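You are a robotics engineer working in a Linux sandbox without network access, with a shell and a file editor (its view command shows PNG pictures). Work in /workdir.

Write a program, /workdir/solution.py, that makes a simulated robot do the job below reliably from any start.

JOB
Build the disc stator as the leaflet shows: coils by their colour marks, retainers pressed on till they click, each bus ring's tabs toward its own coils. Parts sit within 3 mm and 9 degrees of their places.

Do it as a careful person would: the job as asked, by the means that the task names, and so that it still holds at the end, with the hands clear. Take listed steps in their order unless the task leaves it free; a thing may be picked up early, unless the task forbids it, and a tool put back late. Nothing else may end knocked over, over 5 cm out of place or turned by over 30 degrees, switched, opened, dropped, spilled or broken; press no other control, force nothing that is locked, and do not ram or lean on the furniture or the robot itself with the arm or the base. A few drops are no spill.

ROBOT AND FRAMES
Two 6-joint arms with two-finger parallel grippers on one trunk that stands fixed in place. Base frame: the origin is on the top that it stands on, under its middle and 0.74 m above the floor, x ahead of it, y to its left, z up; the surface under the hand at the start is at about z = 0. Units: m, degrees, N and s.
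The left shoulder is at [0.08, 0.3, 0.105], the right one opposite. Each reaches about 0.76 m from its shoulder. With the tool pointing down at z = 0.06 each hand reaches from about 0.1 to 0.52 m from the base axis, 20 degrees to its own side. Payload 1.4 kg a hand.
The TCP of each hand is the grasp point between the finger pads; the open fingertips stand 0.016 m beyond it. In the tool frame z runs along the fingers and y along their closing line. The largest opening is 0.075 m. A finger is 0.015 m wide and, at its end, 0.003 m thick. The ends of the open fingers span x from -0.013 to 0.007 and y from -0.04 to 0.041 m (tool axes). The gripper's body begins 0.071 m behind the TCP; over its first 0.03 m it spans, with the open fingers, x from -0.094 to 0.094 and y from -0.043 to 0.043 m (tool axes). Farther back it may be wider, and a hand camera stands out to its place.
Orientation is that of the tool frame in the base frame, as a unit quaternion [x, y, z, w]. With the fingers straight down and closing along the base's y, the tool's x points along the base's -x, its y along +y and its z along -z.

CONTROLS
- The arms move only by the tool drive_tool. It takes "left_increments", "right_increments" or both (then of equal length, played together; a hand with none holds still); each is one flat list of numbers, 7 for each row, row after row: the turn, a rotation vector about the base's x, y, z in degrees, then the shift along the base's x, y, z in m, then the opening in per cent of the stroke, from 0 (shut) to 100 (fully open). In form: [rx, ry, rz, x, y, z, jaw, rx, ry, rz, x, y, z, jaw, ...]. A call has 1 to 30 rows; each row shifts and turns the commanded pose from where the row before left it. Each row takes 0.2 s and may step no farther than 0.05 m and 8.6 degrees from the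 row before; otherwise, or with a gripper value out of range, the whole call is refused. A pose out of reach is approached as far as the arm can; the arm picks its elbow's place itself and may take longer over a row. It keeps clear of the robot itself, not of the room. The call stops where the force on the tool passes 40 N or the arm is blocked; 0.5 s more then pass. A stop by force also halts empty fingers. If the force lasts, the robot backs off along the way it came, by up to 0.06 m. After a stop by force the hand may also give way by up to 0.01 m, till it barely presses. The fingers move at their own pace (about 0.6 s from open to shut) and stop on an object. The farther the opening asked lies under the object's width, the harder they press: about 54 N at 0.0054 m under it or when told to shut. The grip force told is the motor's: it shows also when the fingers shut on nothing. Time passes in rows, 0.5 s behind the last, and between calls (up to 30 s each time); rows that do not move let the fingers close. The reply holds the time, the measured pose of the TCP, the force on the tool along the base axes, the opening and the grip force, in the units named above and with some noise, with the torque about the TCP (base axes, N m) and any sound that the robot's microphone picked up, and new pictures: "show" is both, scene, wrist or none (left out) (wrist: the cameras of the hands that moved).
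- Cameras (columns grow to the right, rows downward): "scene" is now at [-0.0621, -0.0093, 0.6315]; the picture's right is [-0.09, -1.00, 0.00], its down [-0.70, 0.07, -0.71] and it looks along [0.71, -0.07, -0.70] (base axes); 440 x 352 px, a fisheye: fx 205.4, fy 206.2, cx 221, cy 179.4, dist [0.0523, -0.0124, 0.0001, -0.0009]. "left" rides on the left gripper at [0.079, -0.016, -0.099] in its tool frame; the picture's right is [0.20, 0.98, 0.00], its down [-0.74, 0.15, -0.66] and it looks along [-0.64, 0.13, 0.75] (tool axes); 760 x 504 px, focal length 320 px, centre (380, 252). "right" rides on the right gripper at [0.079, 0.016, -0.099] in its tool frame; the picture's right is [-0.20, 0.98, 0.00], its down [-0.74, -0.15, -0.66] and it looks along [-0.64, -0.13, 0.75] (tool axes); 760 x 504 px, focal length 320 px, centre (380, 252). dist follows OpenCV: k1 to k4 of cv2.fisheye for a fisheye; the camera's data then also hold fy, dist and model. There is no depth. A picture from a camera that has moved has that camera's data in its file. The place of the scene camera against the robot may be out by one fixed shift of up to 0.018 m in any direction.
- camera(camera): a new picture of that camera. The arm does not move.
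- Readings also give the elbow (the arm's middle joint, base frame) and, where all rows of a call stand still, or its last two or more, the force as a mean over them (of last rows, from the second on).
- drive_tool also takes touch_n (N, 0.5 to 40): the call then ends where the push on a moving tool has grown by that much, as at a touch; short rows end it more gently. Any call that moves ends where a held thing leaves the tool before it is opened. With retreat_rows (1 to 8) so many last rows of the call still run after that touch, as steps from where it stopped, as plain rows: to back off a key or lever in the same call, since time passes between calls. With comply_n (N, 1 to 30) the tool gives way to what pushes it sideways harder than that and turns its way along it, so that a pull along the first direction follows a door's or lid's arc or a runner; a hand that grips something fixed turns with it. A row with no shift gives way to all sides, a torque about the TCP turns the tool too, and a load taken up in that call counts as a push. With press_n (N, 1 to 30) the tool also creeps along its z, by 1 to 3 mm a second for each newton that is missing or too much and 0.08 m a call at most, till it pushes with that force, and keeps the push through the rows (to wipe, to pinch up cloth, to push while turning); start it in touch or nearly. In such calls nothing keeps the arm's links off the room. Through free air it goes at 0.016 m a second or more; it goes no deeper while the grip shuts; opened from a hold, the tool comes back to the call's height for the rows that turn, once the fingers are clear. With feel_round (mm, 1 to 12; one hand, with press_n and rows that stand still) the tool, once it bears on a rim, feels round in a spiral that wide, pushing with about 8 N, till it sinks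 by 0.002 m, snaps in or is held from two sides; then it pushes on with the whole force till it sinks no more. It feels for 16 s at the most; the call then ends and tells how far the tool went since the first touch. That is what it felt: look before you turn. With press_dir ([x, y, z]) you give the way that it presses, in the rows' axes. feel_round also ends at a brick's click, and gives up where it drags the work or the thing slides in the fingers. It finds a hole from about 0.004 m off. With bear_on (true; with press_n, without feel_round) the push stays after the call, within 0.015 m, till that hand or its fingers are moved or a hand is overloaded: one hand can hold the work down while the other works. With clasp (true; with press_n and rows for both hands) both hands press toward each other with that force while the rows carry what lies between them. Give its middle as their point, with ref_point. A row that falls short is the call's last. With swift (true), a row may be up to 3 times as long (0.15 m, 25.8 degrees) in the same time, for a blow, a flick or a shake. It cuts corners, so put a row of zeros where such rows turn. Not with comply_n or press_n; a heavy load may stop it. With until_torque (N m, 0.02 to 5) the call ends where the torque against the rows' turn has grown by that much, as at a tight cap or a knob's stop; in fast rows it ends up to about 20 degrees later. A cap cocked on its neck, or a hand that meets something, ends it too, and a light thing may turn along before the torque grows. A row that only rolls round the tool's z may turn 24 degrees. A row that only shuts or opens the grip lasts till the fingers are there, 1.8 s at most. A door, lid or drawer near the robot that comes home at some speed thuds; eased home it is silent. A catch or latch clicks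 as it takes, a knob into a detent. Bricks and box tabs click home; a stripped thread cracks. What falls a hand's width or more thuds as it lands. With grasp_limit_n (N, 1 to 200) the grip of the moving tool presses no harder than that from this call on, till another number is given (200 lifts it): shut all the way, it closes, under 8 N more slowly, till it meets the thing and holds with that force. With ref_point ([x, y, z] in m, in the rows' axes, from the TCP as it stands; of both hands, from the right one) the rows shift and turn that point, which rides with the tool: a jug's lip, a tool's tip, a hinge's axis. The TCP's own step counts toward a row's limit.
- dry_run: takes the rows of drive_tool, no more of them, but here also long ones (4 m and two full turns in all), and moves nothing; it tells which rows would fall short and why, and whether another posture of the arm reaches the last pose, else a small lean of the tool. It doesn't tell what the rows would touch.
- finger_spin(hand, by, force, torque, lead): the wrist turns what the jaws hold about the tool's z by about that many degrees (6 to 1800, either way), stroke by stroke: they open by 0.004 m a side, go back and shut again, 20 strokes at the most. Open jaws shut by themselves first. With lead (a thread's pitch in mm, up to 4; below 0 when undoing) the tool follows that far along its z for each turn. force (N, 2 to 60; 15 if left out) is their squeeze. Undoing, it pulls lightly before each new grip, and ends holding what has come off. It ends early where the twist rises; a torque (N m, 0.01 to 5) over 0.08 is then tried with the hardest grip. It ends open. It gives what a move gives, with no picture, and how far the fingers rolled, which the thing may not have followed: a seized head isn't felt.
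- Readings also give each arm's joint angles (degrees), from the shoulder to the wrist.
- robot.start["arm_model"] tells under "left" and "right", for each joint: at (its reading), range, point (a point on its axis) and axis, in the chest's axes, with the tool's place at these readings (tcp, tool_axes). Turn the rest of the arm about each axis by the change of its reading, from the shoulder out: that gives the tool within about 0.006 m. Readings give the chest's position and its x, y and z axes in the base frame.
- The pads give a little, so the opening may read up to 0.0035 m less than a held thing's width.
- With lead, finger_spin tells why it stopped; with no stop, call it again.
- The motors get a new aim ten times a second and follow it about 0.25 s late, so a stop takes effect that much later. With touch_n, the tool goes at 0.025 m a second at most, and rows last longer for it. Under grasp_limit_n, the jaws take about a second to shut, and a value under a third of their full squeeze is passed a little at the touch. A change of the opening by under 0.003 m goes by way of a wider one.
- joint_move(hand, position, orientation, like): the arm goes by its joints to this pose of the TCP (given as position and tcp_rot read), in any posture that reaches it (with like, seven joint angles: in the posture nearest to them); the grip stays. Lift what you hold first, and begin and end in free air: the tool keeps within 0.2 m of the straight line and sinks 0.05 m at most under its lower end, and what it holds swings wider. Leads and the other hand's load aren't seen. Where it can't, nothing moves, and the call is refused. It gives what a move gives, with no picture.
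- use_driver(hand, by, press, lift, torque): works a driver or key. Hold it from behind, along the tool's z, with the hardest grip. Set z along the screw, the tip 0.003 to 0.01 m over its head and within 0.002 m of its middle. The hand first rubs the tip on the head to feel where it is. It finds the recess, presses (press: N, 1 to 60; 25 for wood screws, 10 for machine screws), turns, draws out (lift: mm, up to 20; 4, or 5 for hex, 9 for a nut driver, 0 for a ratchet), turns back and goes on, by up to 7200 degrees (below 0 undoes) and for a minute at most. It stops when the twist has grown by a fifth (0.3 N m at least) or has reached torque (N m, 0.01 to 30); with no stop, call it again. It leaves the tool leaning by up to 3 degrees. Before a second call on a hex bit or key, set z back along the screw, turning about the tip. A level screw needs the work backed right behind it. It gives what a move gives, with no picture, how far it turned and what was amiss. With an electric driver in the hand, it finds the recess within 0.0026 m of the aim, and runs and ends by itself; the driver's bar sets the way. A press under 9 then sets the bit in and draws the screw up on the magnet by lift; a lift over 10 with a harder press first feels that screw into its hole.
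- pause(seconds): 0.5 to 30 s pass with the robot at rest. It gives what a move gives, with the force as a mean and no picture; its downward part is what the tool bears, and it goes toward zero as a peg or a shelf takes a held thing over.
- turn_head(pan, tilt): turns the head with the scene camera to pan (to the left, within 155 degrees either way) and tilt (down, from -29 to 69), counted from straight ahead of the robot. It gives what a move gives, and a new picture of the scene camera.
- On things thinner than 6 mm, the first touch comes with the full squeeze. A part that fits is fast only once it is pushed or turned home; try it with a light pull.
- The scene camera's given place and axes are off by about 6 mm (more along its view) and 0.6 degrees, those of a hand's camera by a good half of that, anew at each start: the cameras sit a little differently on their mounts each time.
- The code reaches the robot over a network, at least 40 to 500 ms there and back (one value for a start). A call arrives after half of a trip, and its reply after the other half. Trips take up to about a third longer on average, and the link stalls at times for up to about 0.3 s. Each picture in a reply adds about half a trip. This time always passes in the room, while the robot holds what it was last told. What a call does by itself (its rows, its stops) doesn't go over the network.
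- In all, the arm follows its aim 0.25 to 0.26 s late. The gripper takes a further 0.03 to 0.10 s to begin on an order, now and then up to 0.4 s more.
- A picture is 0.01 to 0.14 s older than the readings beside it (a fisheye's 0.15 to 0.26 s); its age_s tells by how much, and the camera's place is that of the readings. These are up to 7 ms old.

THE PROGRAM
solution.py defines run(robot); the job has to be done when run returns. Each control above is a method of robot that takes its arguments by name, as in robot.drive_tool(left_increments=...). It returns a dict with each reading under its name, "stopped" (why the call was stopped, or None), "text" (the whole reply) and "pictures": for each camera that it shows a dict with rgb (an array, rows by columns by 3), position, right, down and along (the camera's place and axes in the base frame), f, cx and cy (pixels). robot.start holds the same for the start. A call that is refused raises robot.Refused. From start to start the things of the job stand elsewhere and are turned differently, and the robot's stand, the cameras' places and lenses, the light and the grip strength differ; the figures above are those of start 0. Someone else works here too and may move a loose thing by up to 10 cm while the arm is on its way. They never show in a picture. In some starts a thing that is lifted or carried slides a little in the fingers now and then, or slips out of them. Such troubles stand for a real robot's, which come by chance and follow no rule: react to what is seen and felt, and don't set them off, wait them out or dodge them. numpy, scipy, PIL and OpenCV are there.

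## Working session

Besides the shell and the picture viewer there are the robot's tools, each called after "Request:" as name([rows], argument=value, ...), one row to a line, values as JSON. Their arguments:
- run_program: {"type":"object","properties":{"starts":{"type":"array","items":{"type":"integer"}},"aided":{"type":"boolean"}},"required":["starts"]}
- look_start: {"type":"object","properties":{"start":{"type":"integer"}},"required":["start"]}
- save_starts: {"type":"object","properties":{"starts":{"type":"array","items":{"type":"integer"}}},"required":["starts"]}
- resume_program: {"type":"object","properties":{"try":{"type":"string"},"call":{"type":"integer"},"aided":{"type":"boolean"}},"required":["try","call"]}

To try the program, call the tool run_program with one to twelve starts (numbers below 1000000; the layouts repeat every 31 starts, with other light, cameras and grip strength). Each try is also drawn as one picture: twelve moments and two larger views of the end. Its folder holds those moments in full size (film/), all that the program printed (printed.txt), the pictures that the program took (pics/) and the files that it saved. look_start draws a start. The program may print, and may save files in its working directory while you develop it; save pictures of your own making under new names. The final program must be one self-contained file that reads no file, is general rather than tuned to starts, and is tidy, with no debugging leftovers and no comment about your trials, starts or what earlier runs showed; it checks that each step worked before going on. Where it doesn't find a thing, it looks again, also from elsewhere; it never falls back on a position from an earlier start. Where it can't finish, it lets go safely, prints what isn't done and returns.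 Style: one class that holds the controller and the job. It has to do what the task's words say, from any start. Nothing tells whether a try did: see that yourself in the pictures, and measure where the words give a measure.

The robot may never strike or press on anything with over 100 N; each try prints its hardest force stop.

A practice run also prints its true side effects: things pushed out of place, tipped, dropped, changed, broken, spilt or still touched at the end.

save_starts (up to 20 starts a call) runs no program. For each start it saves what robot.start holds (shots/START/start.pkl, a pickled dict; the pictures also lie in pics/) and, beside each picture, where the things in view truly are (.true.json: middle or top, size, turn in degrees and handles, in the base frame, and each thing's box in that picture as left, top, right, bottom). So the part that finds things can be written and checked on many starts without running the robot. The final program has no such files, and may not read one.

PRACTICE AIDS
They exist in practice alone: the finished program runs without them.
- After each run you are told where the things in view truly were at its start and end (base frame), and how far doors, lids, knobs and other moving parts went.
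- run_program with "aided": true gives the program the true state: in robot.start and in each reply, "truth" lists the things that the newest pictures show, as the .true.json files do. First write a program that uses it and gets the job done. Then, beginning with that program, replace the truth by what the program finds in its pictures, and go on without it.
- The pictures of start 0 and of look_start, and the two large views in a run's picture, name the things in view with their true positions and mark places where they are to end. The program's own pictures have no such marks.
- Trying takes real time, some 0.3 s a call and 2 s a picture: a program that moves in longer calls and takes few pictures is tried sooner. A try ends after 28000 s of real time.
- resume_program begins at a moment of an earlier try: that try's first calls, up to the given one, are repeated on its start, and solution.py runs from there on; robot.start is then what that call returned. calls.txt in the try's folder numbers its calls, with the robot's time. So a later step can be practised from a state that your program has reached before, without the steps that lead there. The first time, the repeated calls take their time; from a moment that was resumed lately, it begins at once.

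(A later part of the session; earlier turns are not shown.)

```bash
cd /workdir/src; sed -n 1,425p d_job.py
```

```text
# ---------------------------------------------------------------- the job

class StatorBuilder:
    """Finds the parts, fits them to the yoke one by one and checks each. An action that goes wrong
    raises RuntimeError; the next one is then chosen from what the cameras show."""

    def __init__(self, robot):
        self.robot = robot
        self.arms = [describe_arm(robot.start, name) for name in ('left', 'right')]
        self.body = [(MAST, flat())] + [(ARM_BASE, arm.base) for arm in self.arms]
        self.clicked = False    # whether a catch was last heard to take, rather than to let go
        self.read(robot.start)
        self.tables = {}        # the table's colour as each camera sees it
        self.yoke = self.leaflet = None
        self.scene_shift = flat()
        self.stator = YOKE      # the yoke's shape with the parts that are on their seats
        self.loose = []         # the other things on the table, in the base frame
        self.places = []        # where there is table to put a part on
        self.lost = None        # where a part was when it got away
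        self.missed = []        # the tool's poses at which the present part could not be gripped
        self.shifts = 0         # how often the present part has been set down
        self.seat_costs = {}
        self.sides = cycle((80, -80, 0))
        teeth = [flat(yaw=60 * k) @ flat(PIN_RADIUS * MM) for k in range(6)]
        seats = [(COILS[k % 3], teeth[k], COIL_SEAT) for k in (0, 3, 1, 4, 2, 5)]
        seats += [(RETAINER, tooth, TOOTH_TOP) for tooth in teeth]
        seats += [(RINGS[colour], flat(yaw=60 * colour), HUB_TOP + 8 * colour) for colour in range(3)]
        self.seats = [Record(shape=shape, pose=raised(place, level * MM + shape.half)) for shape, place, level in seats]

    def build(self):
        try:
            self.prepare()
            while self.seats:
                self.fit_next()
        except (RuntimeError, LookupError, self.robot.Refused) as trouble:
            print(f'Stopped: {trouble}.')
        for action, arm in product((self.set_down, self.set_down, self.let_go, self.park), self.arms):
            if arm.held or action == self.park:
                with suppress(RuntimeError, self.robot.Refused):
                    action(arm)
        missing = ', '.join(seat.shape.name for seat in self.seats)
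        print(f'Not fitted: {missing}.' if missing else 'The stator is built.')

    def prepare(self):
        for arm in self.arms:
            self.calibrate_camera(arm)
            self.park(arm)
        scene = self.scene_view()
        guess = self.find_yoke(scene)
        turns = [flat(0.58, 0.1, yaw=yaw) for yaw in range(-24, 25, 2)]
        self.leaflet = search(scene, LEAFLET, turns, grid(0.007, 0.15, 0.35, 0), 0.01)[0][1]
        places = [self.calibrate_arm(arm, guess) for arm in self.arms]
        middle = np.mean(places, axis=0)
        for arm, place in zip(self.arms, places):
            arm.shift = frame(place=middle - place)
        self.scene_shift = frame(place=middle - guess[:3, 3])
        self.yoke, self.leaflet = frame(self.yoke[:3, :3], middle), self.scene_shift @ self.leaflet
        self.survey()
        span = [pose[1, 3] for _, pose in self.known() + self.body]
        self.places = [flat(x, y) for x, y, _ in grid(0.03, 0.18, 0.45, 0) + (0.29, 0.1, 0)
                       if min(span) < y < max(span)]

    def fit_next(self):
        """Works on till one more part is on its seat."""
        shape, count = self.seats[0].shape, len(self.seats)
        self.missed, self.shifts = [], 0
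        for _ in range(40):
            try:
                self.advance(shape)
            except RuntimeError as trouble:
                print(f'Planning afresh for a {shape.name}: {trouble}.')
            if len(self.seats) < count:
                print(f'Fitted a {shape.name}.')
                return
        raise RuntimeError(f'a {shape.name} could not be fitted')

    def advance(self, shape):
        """Takes the next action that brings a part of that shape nearer to a seat."""
        self.seat_costs = {}
        arm = next((arm for arm in self.arms if arm.held), None)
        if arm is None:
            self.find(shape)
            if self.free(shape):
                self.fetch(shape)
            return
        seat = self.choose_seat(arm, arm.held.shape, inverse(arm.held.pose), arm.held.width, True)
        if arm.held.shape is shape and arm.held.tries and np.isfinite(seat.cost):
            arm.held.tries -= 1
            self.insert(arm, seat.seat, seat.pose)
        else:
            self.set_down(arm)
            if self.shifts > 1:
                self.look_at(self.yoke, next(self.sides))

    def free(self, shape):
        return [seat for seat in self.seats if seat.shape is shape]

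    def spare(self, shape):
        return [part for part in self.loose if part.shape is shape]

    # ------------------------------------------------------------ motion

    def read(self, reply):
        self.reply, sound = reply, reply.get('heard') or ''
        if 'snap' in sound or 'pop' in sound:
            self.clicked = 'pop' not in sound
        for arm in self.arms:
            told = np.radians(reply[f'{arm.name}_joint angles'])[JOINTS]
            angles = unchain(arm, read_pose(reply, arm.name), told)
            arm.angles, arm.width = told if angles is None else angles, reply[f'{arm.name}_grip_width']

    def drive(self, arm, postures, **options):
        """Sends one row for each posture. Tells whether nothing stopped the arm."""
        for batch in batches(arm, postures):
            self.read(self.robot.drive_tool(**batch, **options))
            if arm.held and (arm.width < 5 * MM or 'left the tool' in self.reply['text']):
                self.lost, arm.held = tool_pose(arm), None
                self.set_jaws(arm, STROKE)
                raise RuntimeError('it slipped out of the fingers')
            if self.reply['stopped']:
                return False
        return True

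    def move(self, arm, *goals, pace=0.01, **options):
        """Goes straight from pose to pose, leaving out what is out of reach. Tells whether nothing stopped it."""
        path = [arm.angles]
        for pose in (start @ nudge(share * offset(start, goal)) for start, goal in zip((tool_pose(arm),) + goals, goals)
                     for share in np.linspace(0, 1, 2 + int(distance(start, goal) / 0.005))[1:]):
            angles = solve(arm, pose, path[-1], True)
            if angles is not None and distance(pose, tool_pose(arm, path[-1])) < 0.03:
                path.append(angles)
        return self.drive(arm, paced(arm, path, pace), **options)

    def approach(self, arm, goal):
        """Comes down onto a pose close by, as the sticky joints then come to rest alike each time."""
        above = backed(goal, max(5 * MM, tool_pose(arm)[2, 3] - goal[2, 3] - 2 * MM))
        return self.move(arm, above, goal, pace=0.003, touch_n=12)

    def travel(self, arm, goal):
        """Goes up, across and down to a pose, with the other arm parked."""
        self.get_ready(arm)
        self.cross(arm, goal)

    def cross(self, arm, goal):
        """Goes up, across and down to a pose. A hand that comes too near the robot gets clear to the front."""
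        angles = solve(arm, goal, None, True)
        if angles is None:
            raise RuntimeError('the place is out of reach')
        for _ in range(3):
            if self.drive(arm, paced(arm, route(arm, angles), 0.04)) and alike(goal, tool_pose(arm), 0.02, 5):
                return
            stopped, text = self.reply['stopped'], self.reply['text']
            if "robot's body" in text:
                self.move(arm, flat(0.04) @ tool_pose(arm))
            if stopped and 'left the tool' not in text:
                break
        raise RuntimeError('the arm was held up on its way')

    def is_clear(self, arm, *goals):
        """Whether the arm would keep off the robot's body and the parked arm on its way through poses in
        reach, and all round them."""
        self.get_ready(arm)
        way = paced(arm, route(arm, solve(arm, goals[0], None, True)), 0.04)
        around = [solve(arm, flat(x, y) @ goal, way[-1], True) for goal in goals for x, y in polygon(0.008, 4)]
        around = [angles for angles in around if angles is not None]
        postures = np.array([*way[::-(len(way) // (ROWS - len(around)) + 1)][::-1], *around]) + arm.bias / 2
        return 'would meet' not in self.robot.dry_run(**batches(arm, postures)[0])['text']

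    def get_ready(self, arm):
        """Parks the other arm, and has empty fingers open with the next move."""
        if not arm.held:
            arm.opening = STROKE
        for other in self.arms:
            if other is not arm:
                self.park(other)

    def park(self, arm):
        goal = arm.base @ flat(yaw=40 * arm.side) @ flat(0.21, z=0.13) @ pointing(0)
        if distance(tool_pose(arm), goal) > 0.04:
            self.cross(arm, goal)

    def set_jaws(self, arm, opening):
        arm.opening = min(opening, STROKE)
        self.drive(arm, [arm.angles] * 3)

    # ------------------------------------------------------------ calibration

    def calibrate_camera(self, arm):
        """Finds how the camera sits on its mount from the outline of the open fingers, over another
        background if need be."""
        picture, fingers = self.robot.start['pictures'][arm.name], finger_shape(arm.width)
        self.tables[arm.name] = make_view(picture, given_pose(picture)).table
        for heading in (30, -20, 60, 0):
            view = make_view(picture, arm.mount, self.tables[arm.name])
            guess = search(view, fingers, [flat()], grid(1.5 * MM, 12 * MM, 12 * MM, 12 * MM), MM)[0][1]
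            found = fit(view, fingers, guess, [], (5, 5, 5, 0.25, 0.25, 0.25))
            if found.share > 0.85:
                arm.eye = inverse(found.pose) @ arm.mount
                return
            self.cross(arm, arm.base @ flat(yaw=heading * arm.side) @ flat(0.24, z=0.14) @ pointing(0))
            picture = self.robot.camera(camera=arm.name)['pictures'][arm.name]
        raise RuntimeError(f'the {arm.name} camera does not show its fingers')

    def find_yoke(self, scene):
        turns = [flat(0.33, 0.05, yaw=yaw) for yaw in range(0, 180, 10)]
        for pan in (-15, 35, 10):
            score, pose = search(scene, YOKE, turns, grid(0.008, 0.22, 0.4, 0), 0.007)[0]
            if score > 0.25:
                turns = [pose @ flat(yaw=yaw) for yaw in range(-6, 7, 2)]
                return search(scene, YOKE, turns, grid(0.002, 0.01, 0.01, 0), 0.005)[0][1]
            scene = self.scene_view(pan)
        raise LookupError('the yoke is not in sight')

    def calibrate_arm(self, arm, guess):
        """Fits the errors of an arm's readings to views of the yoke from several postures. Gives the
        yoke's place as that arm has it."""
        sights, self.yoke = [], guess
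        for turn, back, pitch, lean in ((0, 0.02, 0, 0), (55, 0.1, 10, 0), (95, 0.02, 0, 8), (0, 0.14, 5, -8),
                                        (-55, 0.08, 0, 8), (-95, 0.02, 0, -8), (-20, 0.06, 20, 0), (25, -0.03, 0, 0)):
            pose = self.viewpoint(arm, self.yoke, turn, back, pitch, lean)
            if pose is not None:
                with suppress(RuntimeError):
                    self.travel(arm, pose)
                view = self.snap(arm)
                found = self.seek_yoke(view, self.in_hand(arm), 0.06, 5)
                if found.share > 0.6 and found.count > 60:
                    sights.append((arm.angles, inverse(view.pose) @ found.pose, found.information))
                    self.adjust(arm, sights, guess)
        if len(sights) < 2:
            raise LookupError(f'the {arm.name} hand does not find the yoke')
        return self.yoke[:3, 3]

    def adjust(self, arm, sights, guess):
        """Solves for the joints' offsets, the tool's offset and the yoke's place."""
        spread = np.r_[np.radians([1, 1, 1, 1.5, 2.5, 2.5]), [3 * MM] * 3, np.radians([0.4] * 3), 0.015, 0.015, 8]
        play = np.diag(np.r_[[0.6 * MM] * 3, np.radians([0.12] * 3)] ** 2)
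        weights = [np.linalg.inv(np.linalg.cholesky(np.linalg.inv(information + np.eye(6)) + play))
                   for _, _, information in sights]

        def misfit(scaled):
            values = scaled * spread
            arm.bias, arm.tip = values[:6], arm.eye @ nudge(values[6:12]) @ inverse(arm.eye)
            self.yoke = guess @ flat(*values[12:14], yaw=values[14])
            return np.concatenate([weight @ offset(tool_pose(arm, angles) @ arm.eye @ seen, self.yoke)
                                   for weight, (angles, seen, _) in zip(weights, sights)] + [scaled])

        return misfit(least_squares(misfit, np.zeros(15), loss='soft_l1', f_scale=2).x)

    # ------------------------------------------------------------ looking

    def snap(self, arm):
        picture = self.robot.camera(camera=arm.name)['pictures'][arm.name]
        angles = unchain(arm, given_pose(picture) @ inverse(arm.mount), arm.angles)
        arm.angles = arm.angles if angles is None else angles
        return make_view(picture, tool_pose(arm) @ arm.eye, self.tables[arm.name])

    def scene_view(self, pan=10):
        picture = self.robot.turn_head(pan=pan, tilt=58)['pictures']['scene']
        view = make_view(picture, self.scene_shift @ given_pose(picture), self.tables.get('scene'))
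        self.tables['scene'] = view.table
        return view

    def in_hand(self, arm):
        """The fingers and what they hold, as shapes and poses."""
        tool = tool_pose(arm)
        return [(finger_shape(arm.width), tool)] + ([(arm.held.shape, tool @ arm.held.pose)] if arm.held else [])

    def known(self, without=None):
        """The things on the table whose shapes are known, with their poses."""
        parts = [(part.shape, part.pose) for part in self.loose if part is not without and part.shape is not LUMP]
        return parts + [(self.stator, self.yoke), (LEAFLET, self.leaflet)]

    def obstacles(self, near, without=None):
        """Everything that stands on the table near a pose, as shapes and poses."""
        things = [(part.shape, self.grounded(part.shape, part.pose)) for part in self.loose if part is not without]
        things += [(self.stator, levelled(self.yoke))] + self.body
        return [(shape, pose) for shape, pose in things if apart(pose, near) < 0.25] + [(LEAFLET, self.leaflet)]

    def on_table(self, shape, pose):
        """Whether a loose part lies on the table alone."""
        return apart(pose, self.yoke) > YOKE_RADIUS and rest_of(shape, pose) is not None

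    def grounded(self, shape, pose):
        """A loose part's pose without the error in height and tilt of the view that showed it."""
        return settled(shape, pose) if self.on_table(shape, pose) else pose

    def seek_yoke(self, view, others, span, tilt):
        turns = [levelled(self.yoke) @ flat(yaw=yaw) for yaw in range(-12, 13, 4)]
        guess = search(view, self.stator, turns, grid(0.003, span, span, 0), 0.003, others)[0][1]
        return fit(view, self.stator, guess, others, (10, 10, 3 * tilt, tilt, tilt, 5), (14, 10, 8, 5, 3, 3))

    def track_yoke(self, arm, view):
        """Updates the yoke's pose to what this view shows. Tells whether it was made out. The parts on it
        help to find it, but they have play, so its own edges decide."""
        hand, bare = self.in_hand(arm), Record(edges=YOKE.edges, bodies=self.stator.bodies)
        found = fit(view, self.stator, levelled(self.yoke), hand, (4, 4, 3, 0.8, 0.8, 1.5), (8, 5, 3, 3))
        if found.share < 0.6:
            found = max(found, self.seek_yoke(view, hand, 0.11, 2), key=lambda entry: entry.share)
        if found.share < 0.5 or found.count < 40:
            return False
        self.yoke = fit(view, bare, found.pose, hand, (1, 1, 1, 0.4, 0.4, 0.4), (3, 2, 2)).pose
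        return True

    def track_held(self, arm, view):
        """Updates how the held part lies in the fingers, where it may have slid down or pivoted. Tells
        whether it was made out."""
        tool, held, fingers = tool_pose(arm), arm.held, self.in_hand(arm)[:1]
        found = fit(view, held.shape, tool @ held.pose, fingers, (0.7, 0.7, 0.7, 1, 1, 2))
        if found.share < 0.8:
            poses = [raised(tool @ held.pose, -slide * MM) for slide in (2.5, 5, 7.5)]
            found = bettered(found, [fit(view, held.shape, pose, fingers, (1, 1, 2, 2, 2, 2), (5, 3, 2, 2))
                                     for pose in poses])
        if found.share < 0.75:
            tip = flat(z=0.012)
            turns = [tool @ tip @ nudge([0, 0, 0, 0, pivot, 0]) @ inverse(tip) @ held.pose
                     for pivot in np.radians(np.arange(-42, 43, 6))]
            shifts = grid(1.5 * MM, 12 * MM, 1.5 * MM, 12 * MM) @ tool[:3, :3].T
            found = bettered(found, [fit(view, held.shape, pose, fingers, (5, 5, 5, 10, 10, 10))
                                     for _, pose in search(view, held.shape, turns, shifts, 1.2 * MM, fingers)[:4]])
        if found.share > 0.5:
            held.pose = inverse(tool) @ found.pose
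        return found.share > 0.5

    def viewpoint(self, arm, target, turn=0, back=0, pitch=0, lean=0):
        """A pose from which the hand's camera sees a place on the table, or None."""
        heading = bearing(target[:2, 3] - arm.base[:2, 3]) + turn
        for farther, pitched in product(np.arange(0, 0.25, 0.03), (pitch, pitch + 12)):
            pose = flat(*target[:2, 3], CRUISE, heading) @ flat(-back - farther) @ pointing(0, pitched, lean)
            if strain(arm, pose, [STROKE], self.obstacles(pose), 0.012) < 2 and self.is_clear(arm, pose):
                return pose
        return None

    def look_at(self, target, turn=0, sought=None):
        """Looks at a place with the nearer hand, from the given side if it can."""
        arms = sorted(self.arms, key=lambda arm: apart(arm.base, target))
        for arm, more in product(arms, (0, 40, -40, 80, -80, 120, -120)):
            pose = self.viewpoint(arm, target, turn + more)
            if pose is not None:
                with suppress(RuntimeError):
                    self.travel(arm, pose)
                self.notice(arm, self.snap(arm), sought)
                return

    def notice(self, arm, view, sought=None):
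        """Updates all that a hand's view shows. A sought shape is also looked for on top of other things."""
        found = fit(view, LEAFLET, self.leaflet, self.in_hand(arm), (15, 15, 0.5, 0.2, 0.2, 3), (20, 10, 4, 2))
        if found.count >= 12 and found.share > 0.7:
            self.leaflet = levelled(found.pose)
        in_sight = apart(self.yoke, view.pose) < 0.25 and image_of(view, self.yoke[None, :3, 3])[1]
        tracked = in_sight and self.track_yoke(arm, view)
        if tracked and sought is not RETAINER:
            for seat in self.free(sought):
                if self.height_on(arm, view, seat) < 3 * MM:
                    self.fill(seat)
        for part in list(self.loose):
            if apart(part.pose, view.pose) < 0.35:
                self.review(arm, view, part)
        for shapes in (*zip(COILS, RINGS), [RETAINER]):
            anywhere = any(shape is sought for shape in shapes)
            self.discover(arm, view, shapes, anywhere, 0 if anywhere and tracked else YOKE_RADIUS + 0.012)

    def review(self, arm, view, part):
        """Measures a known part anew, or forgets it, if the view shows enough of its place."""
        shape, pose, others = part.shape, self.grounded(part.shape, part.pose), self.in_hand(arm) + self.known(part)
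        if len(visible(view, shape, pose, others)) < 0.4 * len(facing(view, shape, pose)):
            return
        if not hidden(view, pose[None, :3, 3], self.body, 0.035):
            self.forget(part)
        if shape is not LUMP:
            found = max((fit(view, shape, start, others, (5, 5, 4, 2, 2, 5)) for start in (pose, part.pose)),
                        key=lambda entry: entry.share)
            if found.share < 0.8:
                pixel = image_of(view, pose[None, :3, 3])[0][0]
                again = identify(view, [shape], pixel, others, not self.on_table(shape, pose))
                found = again if again.shape and again.share > found.share + 0.05 else found
            if found.share > SURE:
                self.forget(part)
                self.record(shape, right_way_up(view, shape, found.pose, others, pose[:3, 2]), view)

    def discover(self, arm, view, shapes, anywhere, keep_off):
        """Identifies the patches of one shade that aren't known things, as far as they keep off the yoke."""
        tried = []
        for _ in range(12):
            others = self.in_hand(arm) + self.known()
            pixels = blobs(view, shapes[0].shade, others, anywhere)
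            places = ((pixel, flat(*ground(view, pixel, 0.012))) for pixel in pixels)
            pixel, place = next(((pixel, place) for pixel, place in places
                                 if apart(place, view.pose) < 0.35 and apart(place, self.yoke) >= keep_off
                                 and all(np.linalg.norm(pixel - other) > 8 for other in tried)), (None, None))
            if pixel is None:
                return
            tried.append(pixel)
            found = identify(view, shapes, pixel, others, anywhere)
            if found.shape and apart(found.pose, self.yoke) >= keep_off - 0.005:
                self.record(found.shape, right_way_up(view, found.shape, found.pose, others), view)
            elif (apart(place, self.yoke) > 0.125 and amid_table(view, place[:3, 3])
                  and all(apart(place, part.pose) > 0.045 for part in self.loose)):
                self.loose.append(Record(shape=LUMP, pose=standing(LUMP, place), view=view))

    def record(self, shape, pose, view=None):
        """Notes a loose part, in place of what was thought to lie there."""
        self.loose = [part for part in self.loose if apart(part.pose, pose)
                      > (0.05 if part.shape is LUMP else 0.022 * (part.shape.shade == shape.shade))]
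        self.loose.append(Record(shape=shape, pose=pose, view=view))

    def forget(self, part):
        self.loose = [other for other in self.loose if other is not part]

    def survey(self):
        """Has a hand look at every patch in the scene camera's picture that is not a known part."""
        for arm in self.arms:
            self.park(arm)
        scene, fixed = self.scene_view(), [(self.stator, self.yoke), (LEAFLET, self.leaflet)]
        hints = [(flat(*ground(scene, pixel, 0.012)), shade)
                 for shade in (RED, YELLOW, BLUE, WHITE) for pixel in blobs(scene, shade, fixed)]
        for place, shade in sorted(hints, key=lambda hint: -hint[0][1, 3]):
            if (min(apart(place, arm.base) for arm in self.arms) < 0.7 and apart(place, self.yoke) > YOKE_RADIUS + 0.008
                    and all(part.shape.shade != shade or apart(part.pose, place) > 0.03 for part in self.loose)):
                self.look_at(place)

    def find(self, shape):
        """Looks again, and from elsewhere, till a part is known for each free seat of that shape."""
        def lacking():
            return len(self.spare(shape)) < len(self.free(shape))
```

```bash
cd /workdir/src; sed -n 425,763p d_job.py
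```

```text
            return len(self.spare(shape)) < len(self.free(shape))

        if lacking() and self.lost is not None:
            self.look_at(self.lost, 0, shape)
        if lacking():
            self.survey()
        places = [part.pose for part in self.spare(LUMP)] + [self.yoke] + [self.lost] * (self.lost is not None)
        sweep = [(arm.base @ flat(yaw=heading * arm.side) @ flat(radius), 0)
                 for radius, heading in product((0.3, 0.45, 0.17), (40, 0, 75, -40, -80)) for arm in self.arms]
        for place, turn in [(place, turn) for turn in (0, 80, -80) for place in places] + sweep:
            if lacking():
                self.look_at(place, turn, shape)
        self.lost = None
        if lacking() and not self.spare(shape):
            raise LookupError(f'no {shape.name} is found')

    # ------------------------------------------------------------ planning

    def seat_strain(self, arm, shape, target, tool, lenient=False):
        """The strain of lowering a part, with the tool so on it, to a pose in the yoke's frame."""
        if tool[2, 2] > -np.cos(np.radians(27)):
            return np.inf
        lift, width = shape.entry + shape.half + 12 * MM - target[2, 3], shape.grips[0].width
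        return stroke_strain(arm, levelled(self.yoke) @ target @ tool, lift, (width, width + 6 * MM),
                             self.obstacles(self.yoke), 2.8 * MM, lenient)

    def choose_seat(self, arm, shape, tool, width, lenient=False):
        """The free seat, and the part's pose on it, that an arm reaches best with its tool so on the part."""
        best = Record(cost=np.inf)
        for seat, turn in product(self.free(shape), range(0, 360, shape.repeat)):
            if width == shape.grips[0].width and best.cost > 0.5:
                cost = self.seat_strain(arm, shape, seat.pose @ flat(yaw=turn), tool, lenient)
                best = Record(cost=cost, seat=seat, pose=seat.pose @ flat(yaw=turn)) if cost < best.cost else best
        return best

    def seat_cost(self, arm, shape, tool, width):
        """The cost of the best seat, which is the same for all holds that the part's symmetry makes alike."""
        tool = flat(yaw=-((bearing(tool[:2, 1]) + 1) // shape.repeat * shape.repeat)) @ tool
        key = arm.name, shape.name, *tool.round(3).ravel()
        if key not in self.seat_costs:
            self.seat_costs[key] = self.choose_seat(arm, shape, tool, width).cost + 3 * apart(arm.base, self.yoke)
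        return self.seat_costs[key]

    def best_hold(self, arm, shape, pose, bound, part=None):
        """The hold on a part lying so that leads to a seat most easily, if any costs less than the bound.
        A detour is a hold by which the part is first set down elsewhere, or turned."""
        best, things, lying = Record(cost=bound, tool=None), self.obstacles(pose, part), rest_of(shape, pose)
        detour = 12 * (1 + self.shifts)
        least = detour + TURN_COST * (lying.turns - 1) if lying and lying.turns else 0
        stubs = [(Record(bodies=shape.bodies[1:]), flat())]
        for pitch, way in product(PITCHES, shape.grips):
            cost = abs(pitch) / 6 + way.cost
            if cost + least >= best.cost or abs(pose[2, :3] @ way.axis) > 0.6:
                continue
            tool = grip_pose(pose, way, pitch)
            if clearance(apply(tool, finger_points(way.width + PLAY)), stubs) > MM:
                cost += stroke_strain(arm, pose @ tool, HOVER, [way.width + PLAY], things, 0.008)
                cost += 15 * sum(alike(pose @ tool, other, 0.015, 10) for other in self.missed)
                if cost + least < best.cost:
                    onward = direct = self.seat_cost(arm, shape, tool, way.width)
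                    if direct > detour and cost + detour < best.cost:
                        onward = min(direct, detour + landings(shape, tool, way.width)[0].cost)
                    goals = backed(pose @ tool, HOVER), pose @ tool
                    if cost + onward < best.cost and (part is None or self.is_clear(arm, *goals)):
                        best = Record(cost=cost + onward, tool=tool, width=way.width, direct=onward == direct)
        return best

    def choose_part(self, shape):
        """The arm, the part and the hold that lead to a seat most easily, or None. A part that has fallen
        on the yoke comes first; if none can be gripped, what lies in the way is moved."""
        wanted = sorted(self.spare(shape), key=lambda part: apart(part.pose, self.yoke))
        named = [part for part in self.loose if part.shape is not LUMP]
        strays = [part for part in named if apart(part.pose, self.yoke) < YOKE_RADIUS + part.shape.radius / 2]
        others = [part for part in named
                  if part.shape is not shape and any(apart(part.pose, one.pose) < 0.09 for one in wanted)]
        for parts in (strays, wanted, others):
            best = None, None, Record(cost=np.inf)
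            for part, arm in sorted(product(parts, self.arms), key=lambda pair: apart(pair[0].pose, pair[1].base)):
                hold = self.best_hold(arm, part.shape, self.grounded(part.shape, part.pose), best[2].cost - 0.5, part)
                best = best if hold.tool is None else (arm, part, hold)
            if best[0]:
                return best
        return None

    def choose_drag(self, shape):
        """The arm and the part that it draws toward the open, with the poses of its shut fingers before they
        touch the part, on the part and at the end; or None. Their sloped back should trail, as it rides up."""
        part = min(self.spare(shape), key=lambda part: min(apart(part.pose, place) for _, place in self.body))
        ways = [place[:2, 3] - part.pose[:2, 3] for place in self.bare_places(shape) if place[0, 3] > 0.16
                and RADII[0] < min(apart(place, arm.base) for arm in self.arms) < RADII[1]]
        if not (ways and self.on_table(shape, part.pose)):
            return None
        way, things, options = min(ways, key=np.linalg.norm), self.obstacles(part.pose, part), []
        start = flat(*part.pose[:2, 3], 6 * MM, bearing(way))
        end = start @ flat(min(np.linalg.norm(way), 0.1))
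        arms = [arm for arm in self.arms if apart(arm.base, start) < 0.56]   # farther out, a touch is hard to feel
        for arm, swing, tilt, roll, lead in product(arms, range(-60, 61, 30), (0, 20, 30, 40), range(0, 360, 45),
                                                    (0, 0.3, 0.55)):
            tool = flat(lead * shape.radius) @ pointing(swing, -tilt) @ flat(z=-0.016, yaw=roll)
            goals = start @ tool @ flat(z=-0.07), start @ tool, end @ tool
            cost = tilt / 9 + 20 * lead + 8 * max(0, -tool[0, 0])
            cost += 15 * sum(alike(goals[1], other, 0.008, 10) for other in self.missed)
            cost += sum(strain(arm, goal, [opening], things, 0.05) for goal, opening in zip(goals, (STROKE, 0, 0)))
            if np.isfinite(cost):
                options.append((cost, arm, goals))
        options.sort(key=lambda option: option[0])
        return next(((arm, part, *goals) for _, arm, goals in options if self.is_clear(arm, *goals)), None)

    def is_bare(self, place, shape, margin):
        return apart(place, self.yoke) > YOKE_RADIUS + shape.radius + margin and all(
            apart(place, part.pose) > part.shape.radius + shape.radius + margin for part in self.loose)

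    def bare_places(self, shape):
        return [place for place in self.places if self.is_bare(place, shape, 0.03)]

    def choose_spot(self, arm):
        """A free place for the held part from which the way to a seat is short: the pose in which it is
        let go, and the one in which it then lies."""
        shape, tool = arm.held.shape, inverse(arm.held.pose)
        fitter = min(self.arms, key=lambda one: min(self.seat_cost(one, shape, grip_pose(flat(), way, pitch), way.width)
                                                    for way, pitch in product(shape.grips[:2], PITCHES[:3])))
        places = sorted(self.bare_places(shape),
                        key=lambda place: sum((apart(place, one.base) - 0.28) ** 2 for one in (arm, fitter)))
        for landing in landings(shape, tool, arm.held.width):
            best, count = Record(cost=np.inf), 0
            for place, turn in product(places, (0, 45, -45, 90, -90)):
                heading = bearing(place[:2, 3] - arm.base[:2, 3]) + turn
                place = place @ flat(yaw=heading - bearing(-(landing.pose @ tool)[:2, 0]))
                goal = place @ landing.pose @ tool
                cost = stroke_strain(arm, goal, CARRY, [arm.held.width + PLAY], self.obstacles(place), 0.008)
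                if cost < min(6, best.cost):
                    cost += min(self.best_hold(one, shape, place @ landing.final, min(best.cost, 200) - cost).cost
                                for one in self.arms)
                    if cost < best.cost - 0.1 and self.is_clear(arm, backed(goal, CARRY), goal):
                        best = Record(cost=cost, pose=place @ landing.pose, final=place @ landing.final)
                    count += 1
                    if best.cost < 2 + count / 3 or count > 40:
                        break
            if np.isfinite(best.cost):
                return best
        raise RuntimeError('there is no free place for it')

    # ------------------------------------------------------------ handling

    def refind(self, arm, shape, pose):
        """Looks at the part that lay at that pose; gives it and its pose, turned as it was."""
        view = self.snap(arm)
        self.notice(arm, view)
        options = [(part, part.pose @ flat(yaw=turn) @ flip) for part in self.spare(shape) if part.view is view
                   for turn in range(0, 360, shape.repeat) for flip in [flat()] + [FLIP] * (not len(shape.signs.edges))]
        options = [(part, now) for part, now in options if alike(pose, now, 0.035, 15)]
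        if not options and distance(tool_pose(arm), pose) < 0.035:   # seen from so close, glare may hide its top
            options = [(lump, pose) for lump in self.spare(LUMP) if lump.view is view and apart(lump.pose, pose) < 0.02]
        if not options:
            self.lost = pose
            self.loose = [part for part in self.loose if part.view is view or apart(part.pose, pose) > 0.015]
            raise RuntimeError('it is no longer as it lay')
        return min(options, key=lambda option: np.linalg.norm(offset(pose, option[1]) * (1, 1, 1, 0.01, 0.01, 0.01)))

    def fetch(self, shape):
        """Picks up a part. If no hold is found, or after each few misses, draws one into the open instead."""
        ways = [(self.choose_part, self.pick), (self.choose_drag, self.drag)]
        for choose, action in reversed(ways) if len(self.missed) % 5 == 4 else ways:
            choice = choose(shape)
            if choice:
                action(*choice)
                return
        self.look_at(self.spare(shape)[0].pose, next(self.sides), shape)
        raise RuntimeError('no hand gets at it where it lies')

    def drag(self, arm, part, above, start, end):
        """Shifts a part over the table with the shut fingertips in its opening, or pressed on its top."""
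        shape, pose = part.shape, self.grounded(part.shape, part.pose)
        self.missed.append(start)
        self.travel(arm, above)
        part, now = self.refind(arm, shape, pose)
        start, shift = frame(place=(now - pose)[:3, 3]) @ start, end @ inverse(start)
        self.set_jaws(arm, 0)
        self.move(arm, raised(start, 2 * pose[2, 3] + 6 * MM), raised(start, -0.015), pace=0.003, touch_n=4)
        self.move(arm, shift @ tool_pose(arm), pace=0.005, press_n=3, press_dir=[0, 0, -1])
        self.move(arm, tool_pose(arm) @ flat(z=-0.06))
        self.set_jaws(arm, STROKE)
        self.forget(part)
        self.lost = shift @ pose
        self.notice(arm, self.snap(arm))

    def pick(self, arm, part, hold):
        shape, pose, opening = part.shape, self.grounded(part.shape, part.pose), hold.width + PLAY
        self.missed.append(pose @ hold.tool)
        self.travel(arm, backed(pose @ hold.tool, HOVER))
        part, pose = self.refind(arm, shape, pose)
        things = self.obstacles(pose, part)
        if np.isinf(strain(arm, self.grounded(shape, pose) @ hold.tool, [opening], things, MM, True)):
            raise RuntimeError('there is no room for the fingers')
        arm.opening = min(opening, STROKE)
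        if self.move(arm, backed(pose @ hold.tool, HOVER - 0.008), touch_n=15):
            self.move(arm, backed(pose @ hold.tool, MM), touch_n=10)
        for attempt in range(5):
            part, pose = self.refind(arm, shape, pose)
            if alike(pose @ hold.tool, tool_pose(arm), (2 + 0.4 * attempt) * MM, 2.5 + attempt):
                break
            if attempt == 4 or self.reply[f'{arm.name}_ft_force'][2] > 15 or "robot's body" in self.reply['text']:
                self.move(arm, backed(tool_pose(arm), HOVER))
                raise RuntimeError('the fingers do not get around it')
            self.approach(arm, pose @ hold.tool)
        self.set_jaws(arm, 0)
        if abs(arm.width - hold.width + MM) > 4 * MM:
            self.set_jaws(arm, opening)
            raise RuntimeError('the fingers did not close on it')
        self.forget(part)
        self.missed.pop()
        held = inverse(tool_pose(arm)) @ pose
        held[1, 3] = inverse(hold.tool)[1, 3]
        arm.held = Record(shape=shape, pose=held, width=hold.width, tries=2 * hold.direct)
        self.move(arm, backed(tool_pose(arm), HOVER))
        self.track_held(arm, self.snap(arm))

    def release(self, arm, play, lift):
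        width, arm.held = arm.held.width, None
        self.set_jaws(arm, width + play)
        self.move(arm, backed(tool_pose(arm), lift))

    def let_go(self, arm):
        """Lowers the held part onto whatever lies below it."""
        self.press(arm, 0.2, 4)
        self.release(arm, PLAY, HOVER)

    def set_down(self, arm):
        """Puts the held part on a bare piece of the table, as nearly upright as the hold allows."""
        held = arm.held
        spot, pose = self.choose_spot(arm), held.pose
        self.travel(arm, raised(spot.pose, CARRY) @ inverse(held.pose))
        view = self.snap(arm)
        self.track_held(arm, view)
        self.notice(arm, view)
        if not self.is_bare(spot.pose, held.shape, 0.015):
            raise RuntimeError('the place chosen for it is taken')
        if not alike(pose, held.pose, 0.01, 8):
            raise RuntimeError('it has shifted in the fingers')
        if self.move(arm, raised(spot.pose, 0.015) @ inverse(held.pose), touch_n=8):
            self.move(arm, raised(spot.pose, -0.02) @ inverse(held.pose), pace=0.002, touch_n=4)
        self.shifts += 1
        self.lost = spot.final
        self.record(held.shape, tool_pose(arm) @ held.pose @ inverse(spot.pose) @ spot.final)
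        self.release(arm, PLAY, HOVER + 0.005)
        self.set_jaws(arm, STROKE)
        self.notice(arm, self.snap(arm))

    def misplacement(self, arm, target):
        """How the held part lies off a pose in the yoke's frame, by a new picture that shows both."""
        view = self.snap(arm)
        if not self.track_held(arm, view):
            raise RuntimeError('it is not made out in the fingers')
        if not self.track_yoke(arm, view):
            raise RuntimeError('the yoke is not made out')
        return offset(self.yoke @ target, tool_pose(arm) @ arm.held.pose)

    def line_up(self, arm, target, height):
        """Brings the held part so high over a pose in the yoke's frame."""
        above = raised(target, height)
        for attempt in range(12):
            error = self.misplacement(arm, above)
            if np.isinf(self.seat_strain(arm, arm.held.shape, target, inverse(arm.held.pose), True)):
                raise RuntimeError('the hand cannot bring it onto that seat as it is held')
            if (np.linalg.norm(error[:2]) < (0.6 + 0.1 * attempt) * MM and abs(error[2]) < 2.5 * MM
                    and np.abs(error[3:]).max() < np.radians(1.5 + 0.15 * attempt)):
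                return
            left = error * np.r_[[0.25 * (np.linalg.norm(error[:2]) < 2 * MM)] * 2, 0, 0, 0, 0]
            self.approach(arm, self.yoke @ above @ nudge(left) @ inverse(arm.held.pose))
        raise RuntimeError('it does not line up with its seat')

    def press(self, arm, depth, force):
        """Goes down till the push has grown by that force."""
        self.move(arm, raised(tool_pose(arm), -depth), pace=0.003, touch_n=force)

    def insert(self, arm, seat, target):
        """Lowers the held part onto a seat and lets go. A retainer must click, or be seen to lie as low
        as one that has."""
        shape = arm.held.shape
        entry = shape.entry + shape.half - target[2, 3]
        self.travel(arm, levelled(self.yoke) @ raised(target, entry + 12 * MM) @ inverse(arm.held.pose))
        for _ in range(3):
            self.line_up(arm, target, entry + 3 * MM)
            self.clicked = False
            for force in (6, 12):
                self.press(arm, entry + 13 * MM, force)
                height = 0 if self.clicked else self.misplacement(arm, target)[2]
                if not 3.5 * MM < height < entry - MM:
                    break
            if height < 4 * MM:
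                break
            self.move(arm, raised(tool_pose(arm), entry + 8 * MM - height), touch_n=10)
        else:
            raise RuntimeError('it does not go onto its seat')
        self.release(arm, 6 * MM, entry + 12 * MM)
        height = self.inspect(arm, seat)
        if shape is RETAINER and (self.clicked or height < 4 * MM):
            self.press_home(arm, seat)
            height = self.inspect(arm, seat)
        if not (self.clicked or height < 1.6 * MM if shape is RETAINER else height < 3 * MM):
            self.lost = self.yoke
            raise RuntimeError('it is not seen on its seat')
        self.fill(seat)

    def press_home(self, arm, seat):
        """Presses on a retainer's top with the shut fingertips, which cannot draw it out of its catch again."""
        opening, points = arm.opening, apply(tool_pose(arm), finger_points(0))
        tip = points[points[:, 2] < points[:, 2].min() + MM].mean(axis=0)
        above = frame(place=raised(self.yoke @ seat.pose, seat.shape.half + 12 * MM)[:3, 3] - tip) @ tool_pose(arm)
        self.move(arm, above)
        self.set_jaws(arm, 0)
        for force in (8, 16):
            self.press(arm, 0.035, force)
            if self.clicked:
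                break
        self.move(arm, raised(tool_pose(arm), 0.016))
        self.set_jaws(arm, opening)

    def inspect(self, arm, seat):
        view = self.snap(arm)
        self.track_yoke(arm, view)
        return self.height_on(arm, view, seat)

    def height_on(self, arm, view, seat):
        """How high over a seat the view shows its part; infinite if it isn't there."""
        target = self.yoke @ seat.pose
        found = fit(view, seat.shape, target, self.in_hand(arm) + [(self.stator, self.yoke)], (1, 1, 5, 2, 2, 3))
        height = offset(target, found.pose)[2]
        seen = found.share > 0.55 and found.count >= 25 and alike(raised(target, max(height, 0)), found.pose, 3 * MM, 6)
        return height if seen else np.inf

    def fill(self, seat):
        self.seats = [other for other in self.seats if other is not seat]
        self.loose = [part for part in self.loose if distance(part.pose, self.yoke @ seat.pose) > 0.01]
        self.stator = joined([(self.stator, flat()), (seat.shape, seat.pose)])


def run(robot):
    StatorBuilder(robot).build()
```

```bash
cd /workdir/src; grep -n "SURE\|^PLAY\|^HOVER\|^CARRY\|^RADII\|^PITCHES\|^CRUISE\|TURN_COST =" *.py | grep -v "^core\|^exp" ; sed -n '/^def identify/,/^def right_way_up/p' b_vision.py; sed -n '/^def grip_pose/,/^def landings/p' *.py | head -80
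```

```text
b_vision.py:4:SURE = 0.62     # the share of a part's outline that a picture must confirm
b_vision.py:275:    best, ray = Record(shape=None, share=SURE), ground(view, pixel, 0) - view.pose[:3, 3]
c_arm.py:7:CRUISE, RADII = 0.11, (0.2, 0.38)       # the height and the distances from its base at which a hand travels
c_arm.py:8:HOVER = 0.04                            # how far over its grip a hand looks at a part
c_arm.py:9:CARRY = 0.07                            # a part's height over the place where it is to be set down
c_arm.py:10:PLAY = 0.012                            # how much wider than a part the fingers come down on it
c_arm.py:11:PITCHES = (0, 12, -15, 24, -30, 34, -38, 43, -43)
c_arm.py:12:TURN_COST = 40                          # what each turn weighs that a part needs to get upright
d_job.py:377:            if found.share > SURE:
def identify(view, shapes, pixel, others, anywhere=False):
    """Which of the shapes the picture shows about that pixel, with its fit."""
    best, ray = Record(shape=None, share=SURE), ground(view, pixel, 0) - view.pose[:3, 3]
    shifts = apply(aligning(UP, ray / np.linalg.norm(ray)), grid(2.5 * MM, 18 * MM, 18 * MM, 0))
    for stage in zip(*(guesses(view, shape, pixel, anywhere) for shape in shapes)):
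        for shape, (poses, spread) in zip(shapes, stage):
            ranked = search(view, shape, poses, shifts, 1.2 * MM)
            for score, pose in ranked[:2 + int(len(poses) ** 0.5 / 2)]:
                if score > 0.2:
                    found = fit(view, shape, pose, others, spread, (8, 5, 4, 3, 2, 2))
                    if found.share > best.share and found.count >= 48:
                        best = Record(shape=shape, pose=found.pose, share=found.share)
        if best.share > 0.88:
            break
    return best
def grip_pose(pose, way, pitch):
    """The tool in the frame of a part that lies so, for one of its grips and a forward pitch of the fingers."""
    upright = pose[2, 2] > 0.9
    ahead = np.cross(way.axis, UP if upright else pose[2, :3])
    ahead /= np.linalg.norm(ahead)
    aim, depth = (np.interp(pitch, (-30, 0, 30), (-6, -1.5, 6)), way.depth) if upright else (0, 4 * MM)
    tool = pointing(0, pitch)
    tip = apply(tool, np.array([[-5.9, 0, 16], [6, 0, 16], [aim, 0, 16]]) * MM)
    return (frame(np.c_[ahead, way.axis, np.cross(ahead, way.axis)], way.centre)
            @ flat(-tip[2, 0], z=-depth - tip[:2, 2].min()) @ tool)


def headroom(tool, opening):
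    """How far the hand keeps over the table."""
    return min(apply(tool, finger_points(opening))[:, 2].min(), apply(tool, HAND_POINTS)[:, 2].min() - 3 * MM)


def clearance(points, things):
    """How far the points keep from the things, at the least."""
    gaps = [(apply(inverse(pose), points) @ planes[:, :3].T + planes[:, 3]).max(1).min()
            for shape, pose in things for planes in shape.bodies]
    return min(gaps, default=1)


def strain(arm, pose, openings, things, room, lenient=False):
    """How awkward a pose is for an arm: 0 with that much room all round, infinite if it can't be taken."""
    least = -1.5 * MM if lenient else MM
    angles = solve(arm, pose, None, lenient) if headroom(pose, openings[-1]) > least else None
    if angles is None:
        return np.inf
    points = apply(pose, np.vstack([HAND_POINTS] + [finger_points(opening) for opening in openings]))
    gap = min(clearance(points, things), points[:len(HAND_POINTS), 2].min())
    shortfalls = 1 - np.array([leeway(arm, angles) / 10, np.degrees(angles[2]) / 40, gap / room])
    return np.inf if gap < least else np.maximum(shortfalls, 0) @ (2, 8, 8)


def stroke_strain(arm, pose, lift, *terms):
    """The strain of coming down onto a pose from so much higher."""
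    low = strain(arm, pose, *terms)
    return low if np.isinf(low) else low + strain(arm, backed(pose, lift), *terms)


def landings(shape, tool, width):
def grip_pose(pose, way, pitch):
    """The tool in the frame of a part that lies so, for one of its grips and a forward pitch of the fingers."""
    upright = pose[2, 2] > 0.9
    ahead = np.cross(way.axis, UP if upright else pose[2, :3])
    ahead /= np.linalg.norm(ahead)
    aim, depth = (np.interp(pitch, (-30, 0, 30), (-6, -1.5, 6)), way.depth) if upright else (0, 4 * MM)
    tool = pointing(0, pitch)
    tip = apply(tool, np.array([[-5.9, 0, 16], [6, 0, 16], [aim, 0, 16]]) * MM)
    return (frame(np.c_[ahead, way.axis, np.cross(ahead, way.axis)], way.centre)
            @ flat(-tip[2, 0], z=-depth - tip[:2, 2].min()) @ tool)


def headroom(tool, opening):
    """How far the hand keeps over the table."""
    return min(apply(tool, finger_points(opening))[:, 2].min(), apply(tool, HAND_POINTS)[:, 2].min() - 3 * MM)


def clearance(points, things):
    """How far the points keep from the things, at the least."""
    gaps = [(apply(inverse(pose), points) @ planes[:, :3].T + planes[:, 3]).max(1).min()
            for shape, pose in things for planes in shape.bodies]
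    return min(gaps, default=1)


def strain(arm, pose, openings, things, room, lenient=False):
    """How awkward a pose is for an arm: 0 with that much room all round, infinite if it can't be taken."""
    least = -1.5 * MM if lenient else MM
    angles = solve(arm, pose, None, lenient) if headroom(pose, openings[-1]) > least else None
    if angles is None:
        return np.inf
    points = apply(pose, np.vstack([HAND_POINTS] + [finger_points(opening) for opening in openings]))
    gap = min(clearance(points, things), points[:len(HAND_POINTS), 2].min())
    shortfalls = 1 - np.array([leeway(arm, angles) / 10, np.degrees(angles[2]) / 40, gap / room])
    return np.inf if gap < least else np.maximum(shortfalls, 0) @ (2, 8, 8)


def stroke_strain(arm, pose, lift, *terms):
```

```bash
cd /workdir/src; sed -n 1,45p a_geometry.py; sed -n '/^def coil_shape/,$p' a_geometry.py | head -150
```

```text
"""Builds the disc stator in the leaflet's order: six coils, six retainers, three bus rings.

Everything is located by fitting the edges of its shape to a hand-camera picture. The cameras are
calibrated on the fingers and the arms on the yoke, and each part is lined up with its seat in a
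picture that shows both. Poses are 4x4 matrices in metres; shapes are drawn in millimetres.
"""
from contextlib import suppress
from functools import cache
from itertools import cycle, product
from types import SimpleNamespace as Record

import cv2
import numpy as np
from scipy.optimize import least_squares
from scipy.spatial import ConvexHull
from scipy.spatial.transform import Rotation

MM = 1e-3
RED, YELLOW, BLUE, WHITE, COPPER, DARK, TABLE, PLAIN = range(8)
COLOURS = ('red', 'yellow', 'blue')
UP = np.array([0., 0, 1])


# ---------------------------------------------------------------- poses

def frame(turn=None, place=(0, 0, 0)):
    pose = np.eye(4)
    if turn is not None:
        pose[:3, :3] = turn
    pose[:3, 3] = place
    return pose


def inverse(pose):
    return frame(pose[:3, :3].T, -pose[:3, :3].T @ pose[:3, 3])


def apply(pose, points):
    return points @ pose[:3, :3].T + pose[:3, 3]


def spin(vector):
    return cv2.Rodrigues(np.array(vector, float))[0]


def coil_shape(colour):
    """The long side lies toward +x; the leads stand on the short side."""
    window = trapezoid(-8.55, 8.55, 11.3, 21.05)
    rim, counts = rounded(window, 7.97, 4), [0, 0, 0, 9, 1, 1, 1, 18, 1, 1, 1, 9, 0, 0, 0, 10]
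    rows = np.vstack([edges(lifted(rim, 11.6), counts, colour, trim=0.05, side=-1, face=1),
                      edges(lifted(rim, 9.9), counts, colour, trim=0.05, side=1, face=1),
                      edges(lifted(rim, -11.6), counts, colour, trim=0.05, side=1, face=1, sharp=0),
                      edges(lifted(window[::-1], 11.6), [7, 14, 7, 8], colour, sharp=0, face=1),
                      flanks(rounded(window, 6.95, 7), (1, 3, 5, 7), COPPER)])
    leads = [lifted(polygon(2.6, 4) + (-14.5, y), 11.6, 19.4) for y in (-10.9, 10.9)]
    ways = grips((1, 0, 0), 33, 0.6) + grips((0, 1, 0), 58, 2, (8.55, 0, 0), 6)
    ways += grips(UP, 23.2, 4, (5, 19, 0), 6) + grips(UP, 23.2, 4, (5, -19, 0), 6)
    rests = [rest(UP, 0, 28), rest((-1, 0, 0), 1, 16), rest((1, 0, 0), 1, 10), rest((-0.235, 0, -0.972), 2, 0),
             rest((0.495, 0.869, 0), 2, 0), rest((0.495, -0.869, 0), 2, 0)]
    return part_shape(f'{COLOURS[colour]} coil', colour, [rows, moved(FLIP, rows)], [lifted(rim, -11.6, 11.6)] + leads,
                      lifted([(-14.5, -10.9), (-14.5, 10.9)], 14, 15.5, 17),
                      grips=ways, rests=rests, entry=TOOTH_TOP * MM, repeat=360)


def retainer_shape():
    """The hole for the pin is in its underside."""
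    rim = polygon(13.82, 72)
    rows = np.vstack([edges(lifted(rim, 5.82), 1, WHITE, sharp=0.65, side=-1, face=1),
                      edges(lifted(rim, -5.82), 1, WHITE, sharp=0.65, side=1, face=1),
                      edges(lifted(polygon(13.9, 48), 5.2), 1, WHITE, sharp=0, side=1, face=1),
                      flanks(polygon(14, 24), (1, 2.5, 4), WHITE, 0.65)])
    around = lifted(polygon(1, 12), 0) / MM
    ways = [way for axis in around[:6] for way in grips(axis, 28, 1.9)]
    rests = [rest(UP, 0, 30)] + [rest(up, 1, 4) for up in around] + [rest(-UP, 2, 0)]
    return part_shape('retainer', WHITE, [rows, moved(FLIP, rows)], [lifted(polygon(13.9, 24), -5.9, 5.9)],
                      lifted([(0, 0), *polygon(7, 8)], -6), grips=ways, rests=rests, entry=PIN_TOP * MM, repeat=15)


def ring_shape(colour):
    """The tabs lie along x, at two corners of the hexagonal hole. Both faces are alike."""
    rim, tab = polygon(22, 60), trapezoid(23, 32.9, 5.92, 5.92)
    rows = np.vstack([edges(lifted(rim, 3.95), 1, colour, side=-1, face=1),
                      edges(lifted(rim, 3.95), 1, colour, side=1, face=1, sharp=0),
                      edges(lifted(rim, -3.95), 1, colour, side=1, face=1),
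                      edges(lifted(polygon(11.87, 6)[::-1], 3.95), 6, colour, sharp=0, trim=0.15, face=1)]
                     + [edges(lifted(end * tab, 0.22), 5, COPPER, closed=False, trim=0.2, face=1) for end in (1, -1)])
    ways = [way for x, y in arc(1, 36, 144, 5) for way in grips((x, y, 0), 44, 1.95, cost=12 * x * x)]
    return part_shape(f'{COLOURS[colour]} bus ring', colour, [rows, moved(FLIP, rows)],
                      [lifted(polygon(22, 24), -3.95, 3.95), lifted(np.vstack([tab, -tab]), -0.5, 0.5)], [],
                      grips=ways, rests=[rest(UP, 0, 30)], entry=POST_TOP * MM, repeat=180)


def standing(shape, pose):
    """The pose moved straight up or down till the part touches the table."""
    return raised(pose, -apply(pose, shape.corners)[:, 2].min())


def rest_of(shape, pose):
    """The way of lying on the table that a pose is close to, or None."""
    return next((rest for rest in shape.rests if pose[2, :3] @ rest.up > np.cos(np.radians(9))), None)


def settled(shape, pose):
    """A pose that is close to lying on the table, put exactly on it."""
    return standing(shape, pose @ aligning(rest_of(shape, pose).up, pose[2, :3]))


YOKE, LEAFLET, RETAINER = yoke_shape(), leaflet_shape(), retainer_shape()
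COILS, RINGS = [coil_shape(colour) for colour in range(3)], [ring_shape(colour) for colour in range(3)]
LUMP = part_shape('unknown thing', None, [edges(lifted(polygon(24, 12), 16), 1, PLAIN)],
                  [lifted(polygon(24, 12), -16, 16)], [], rests=[])
MAST = Record(bodies=[prism(polygon(48, 12), 0, 450)], patches=[])
ARM_BASE = Record(bodies=MAST.bodies + [prism(trapezoid(-38, 38, 102, 102), 0, 60)], patches=[])
```

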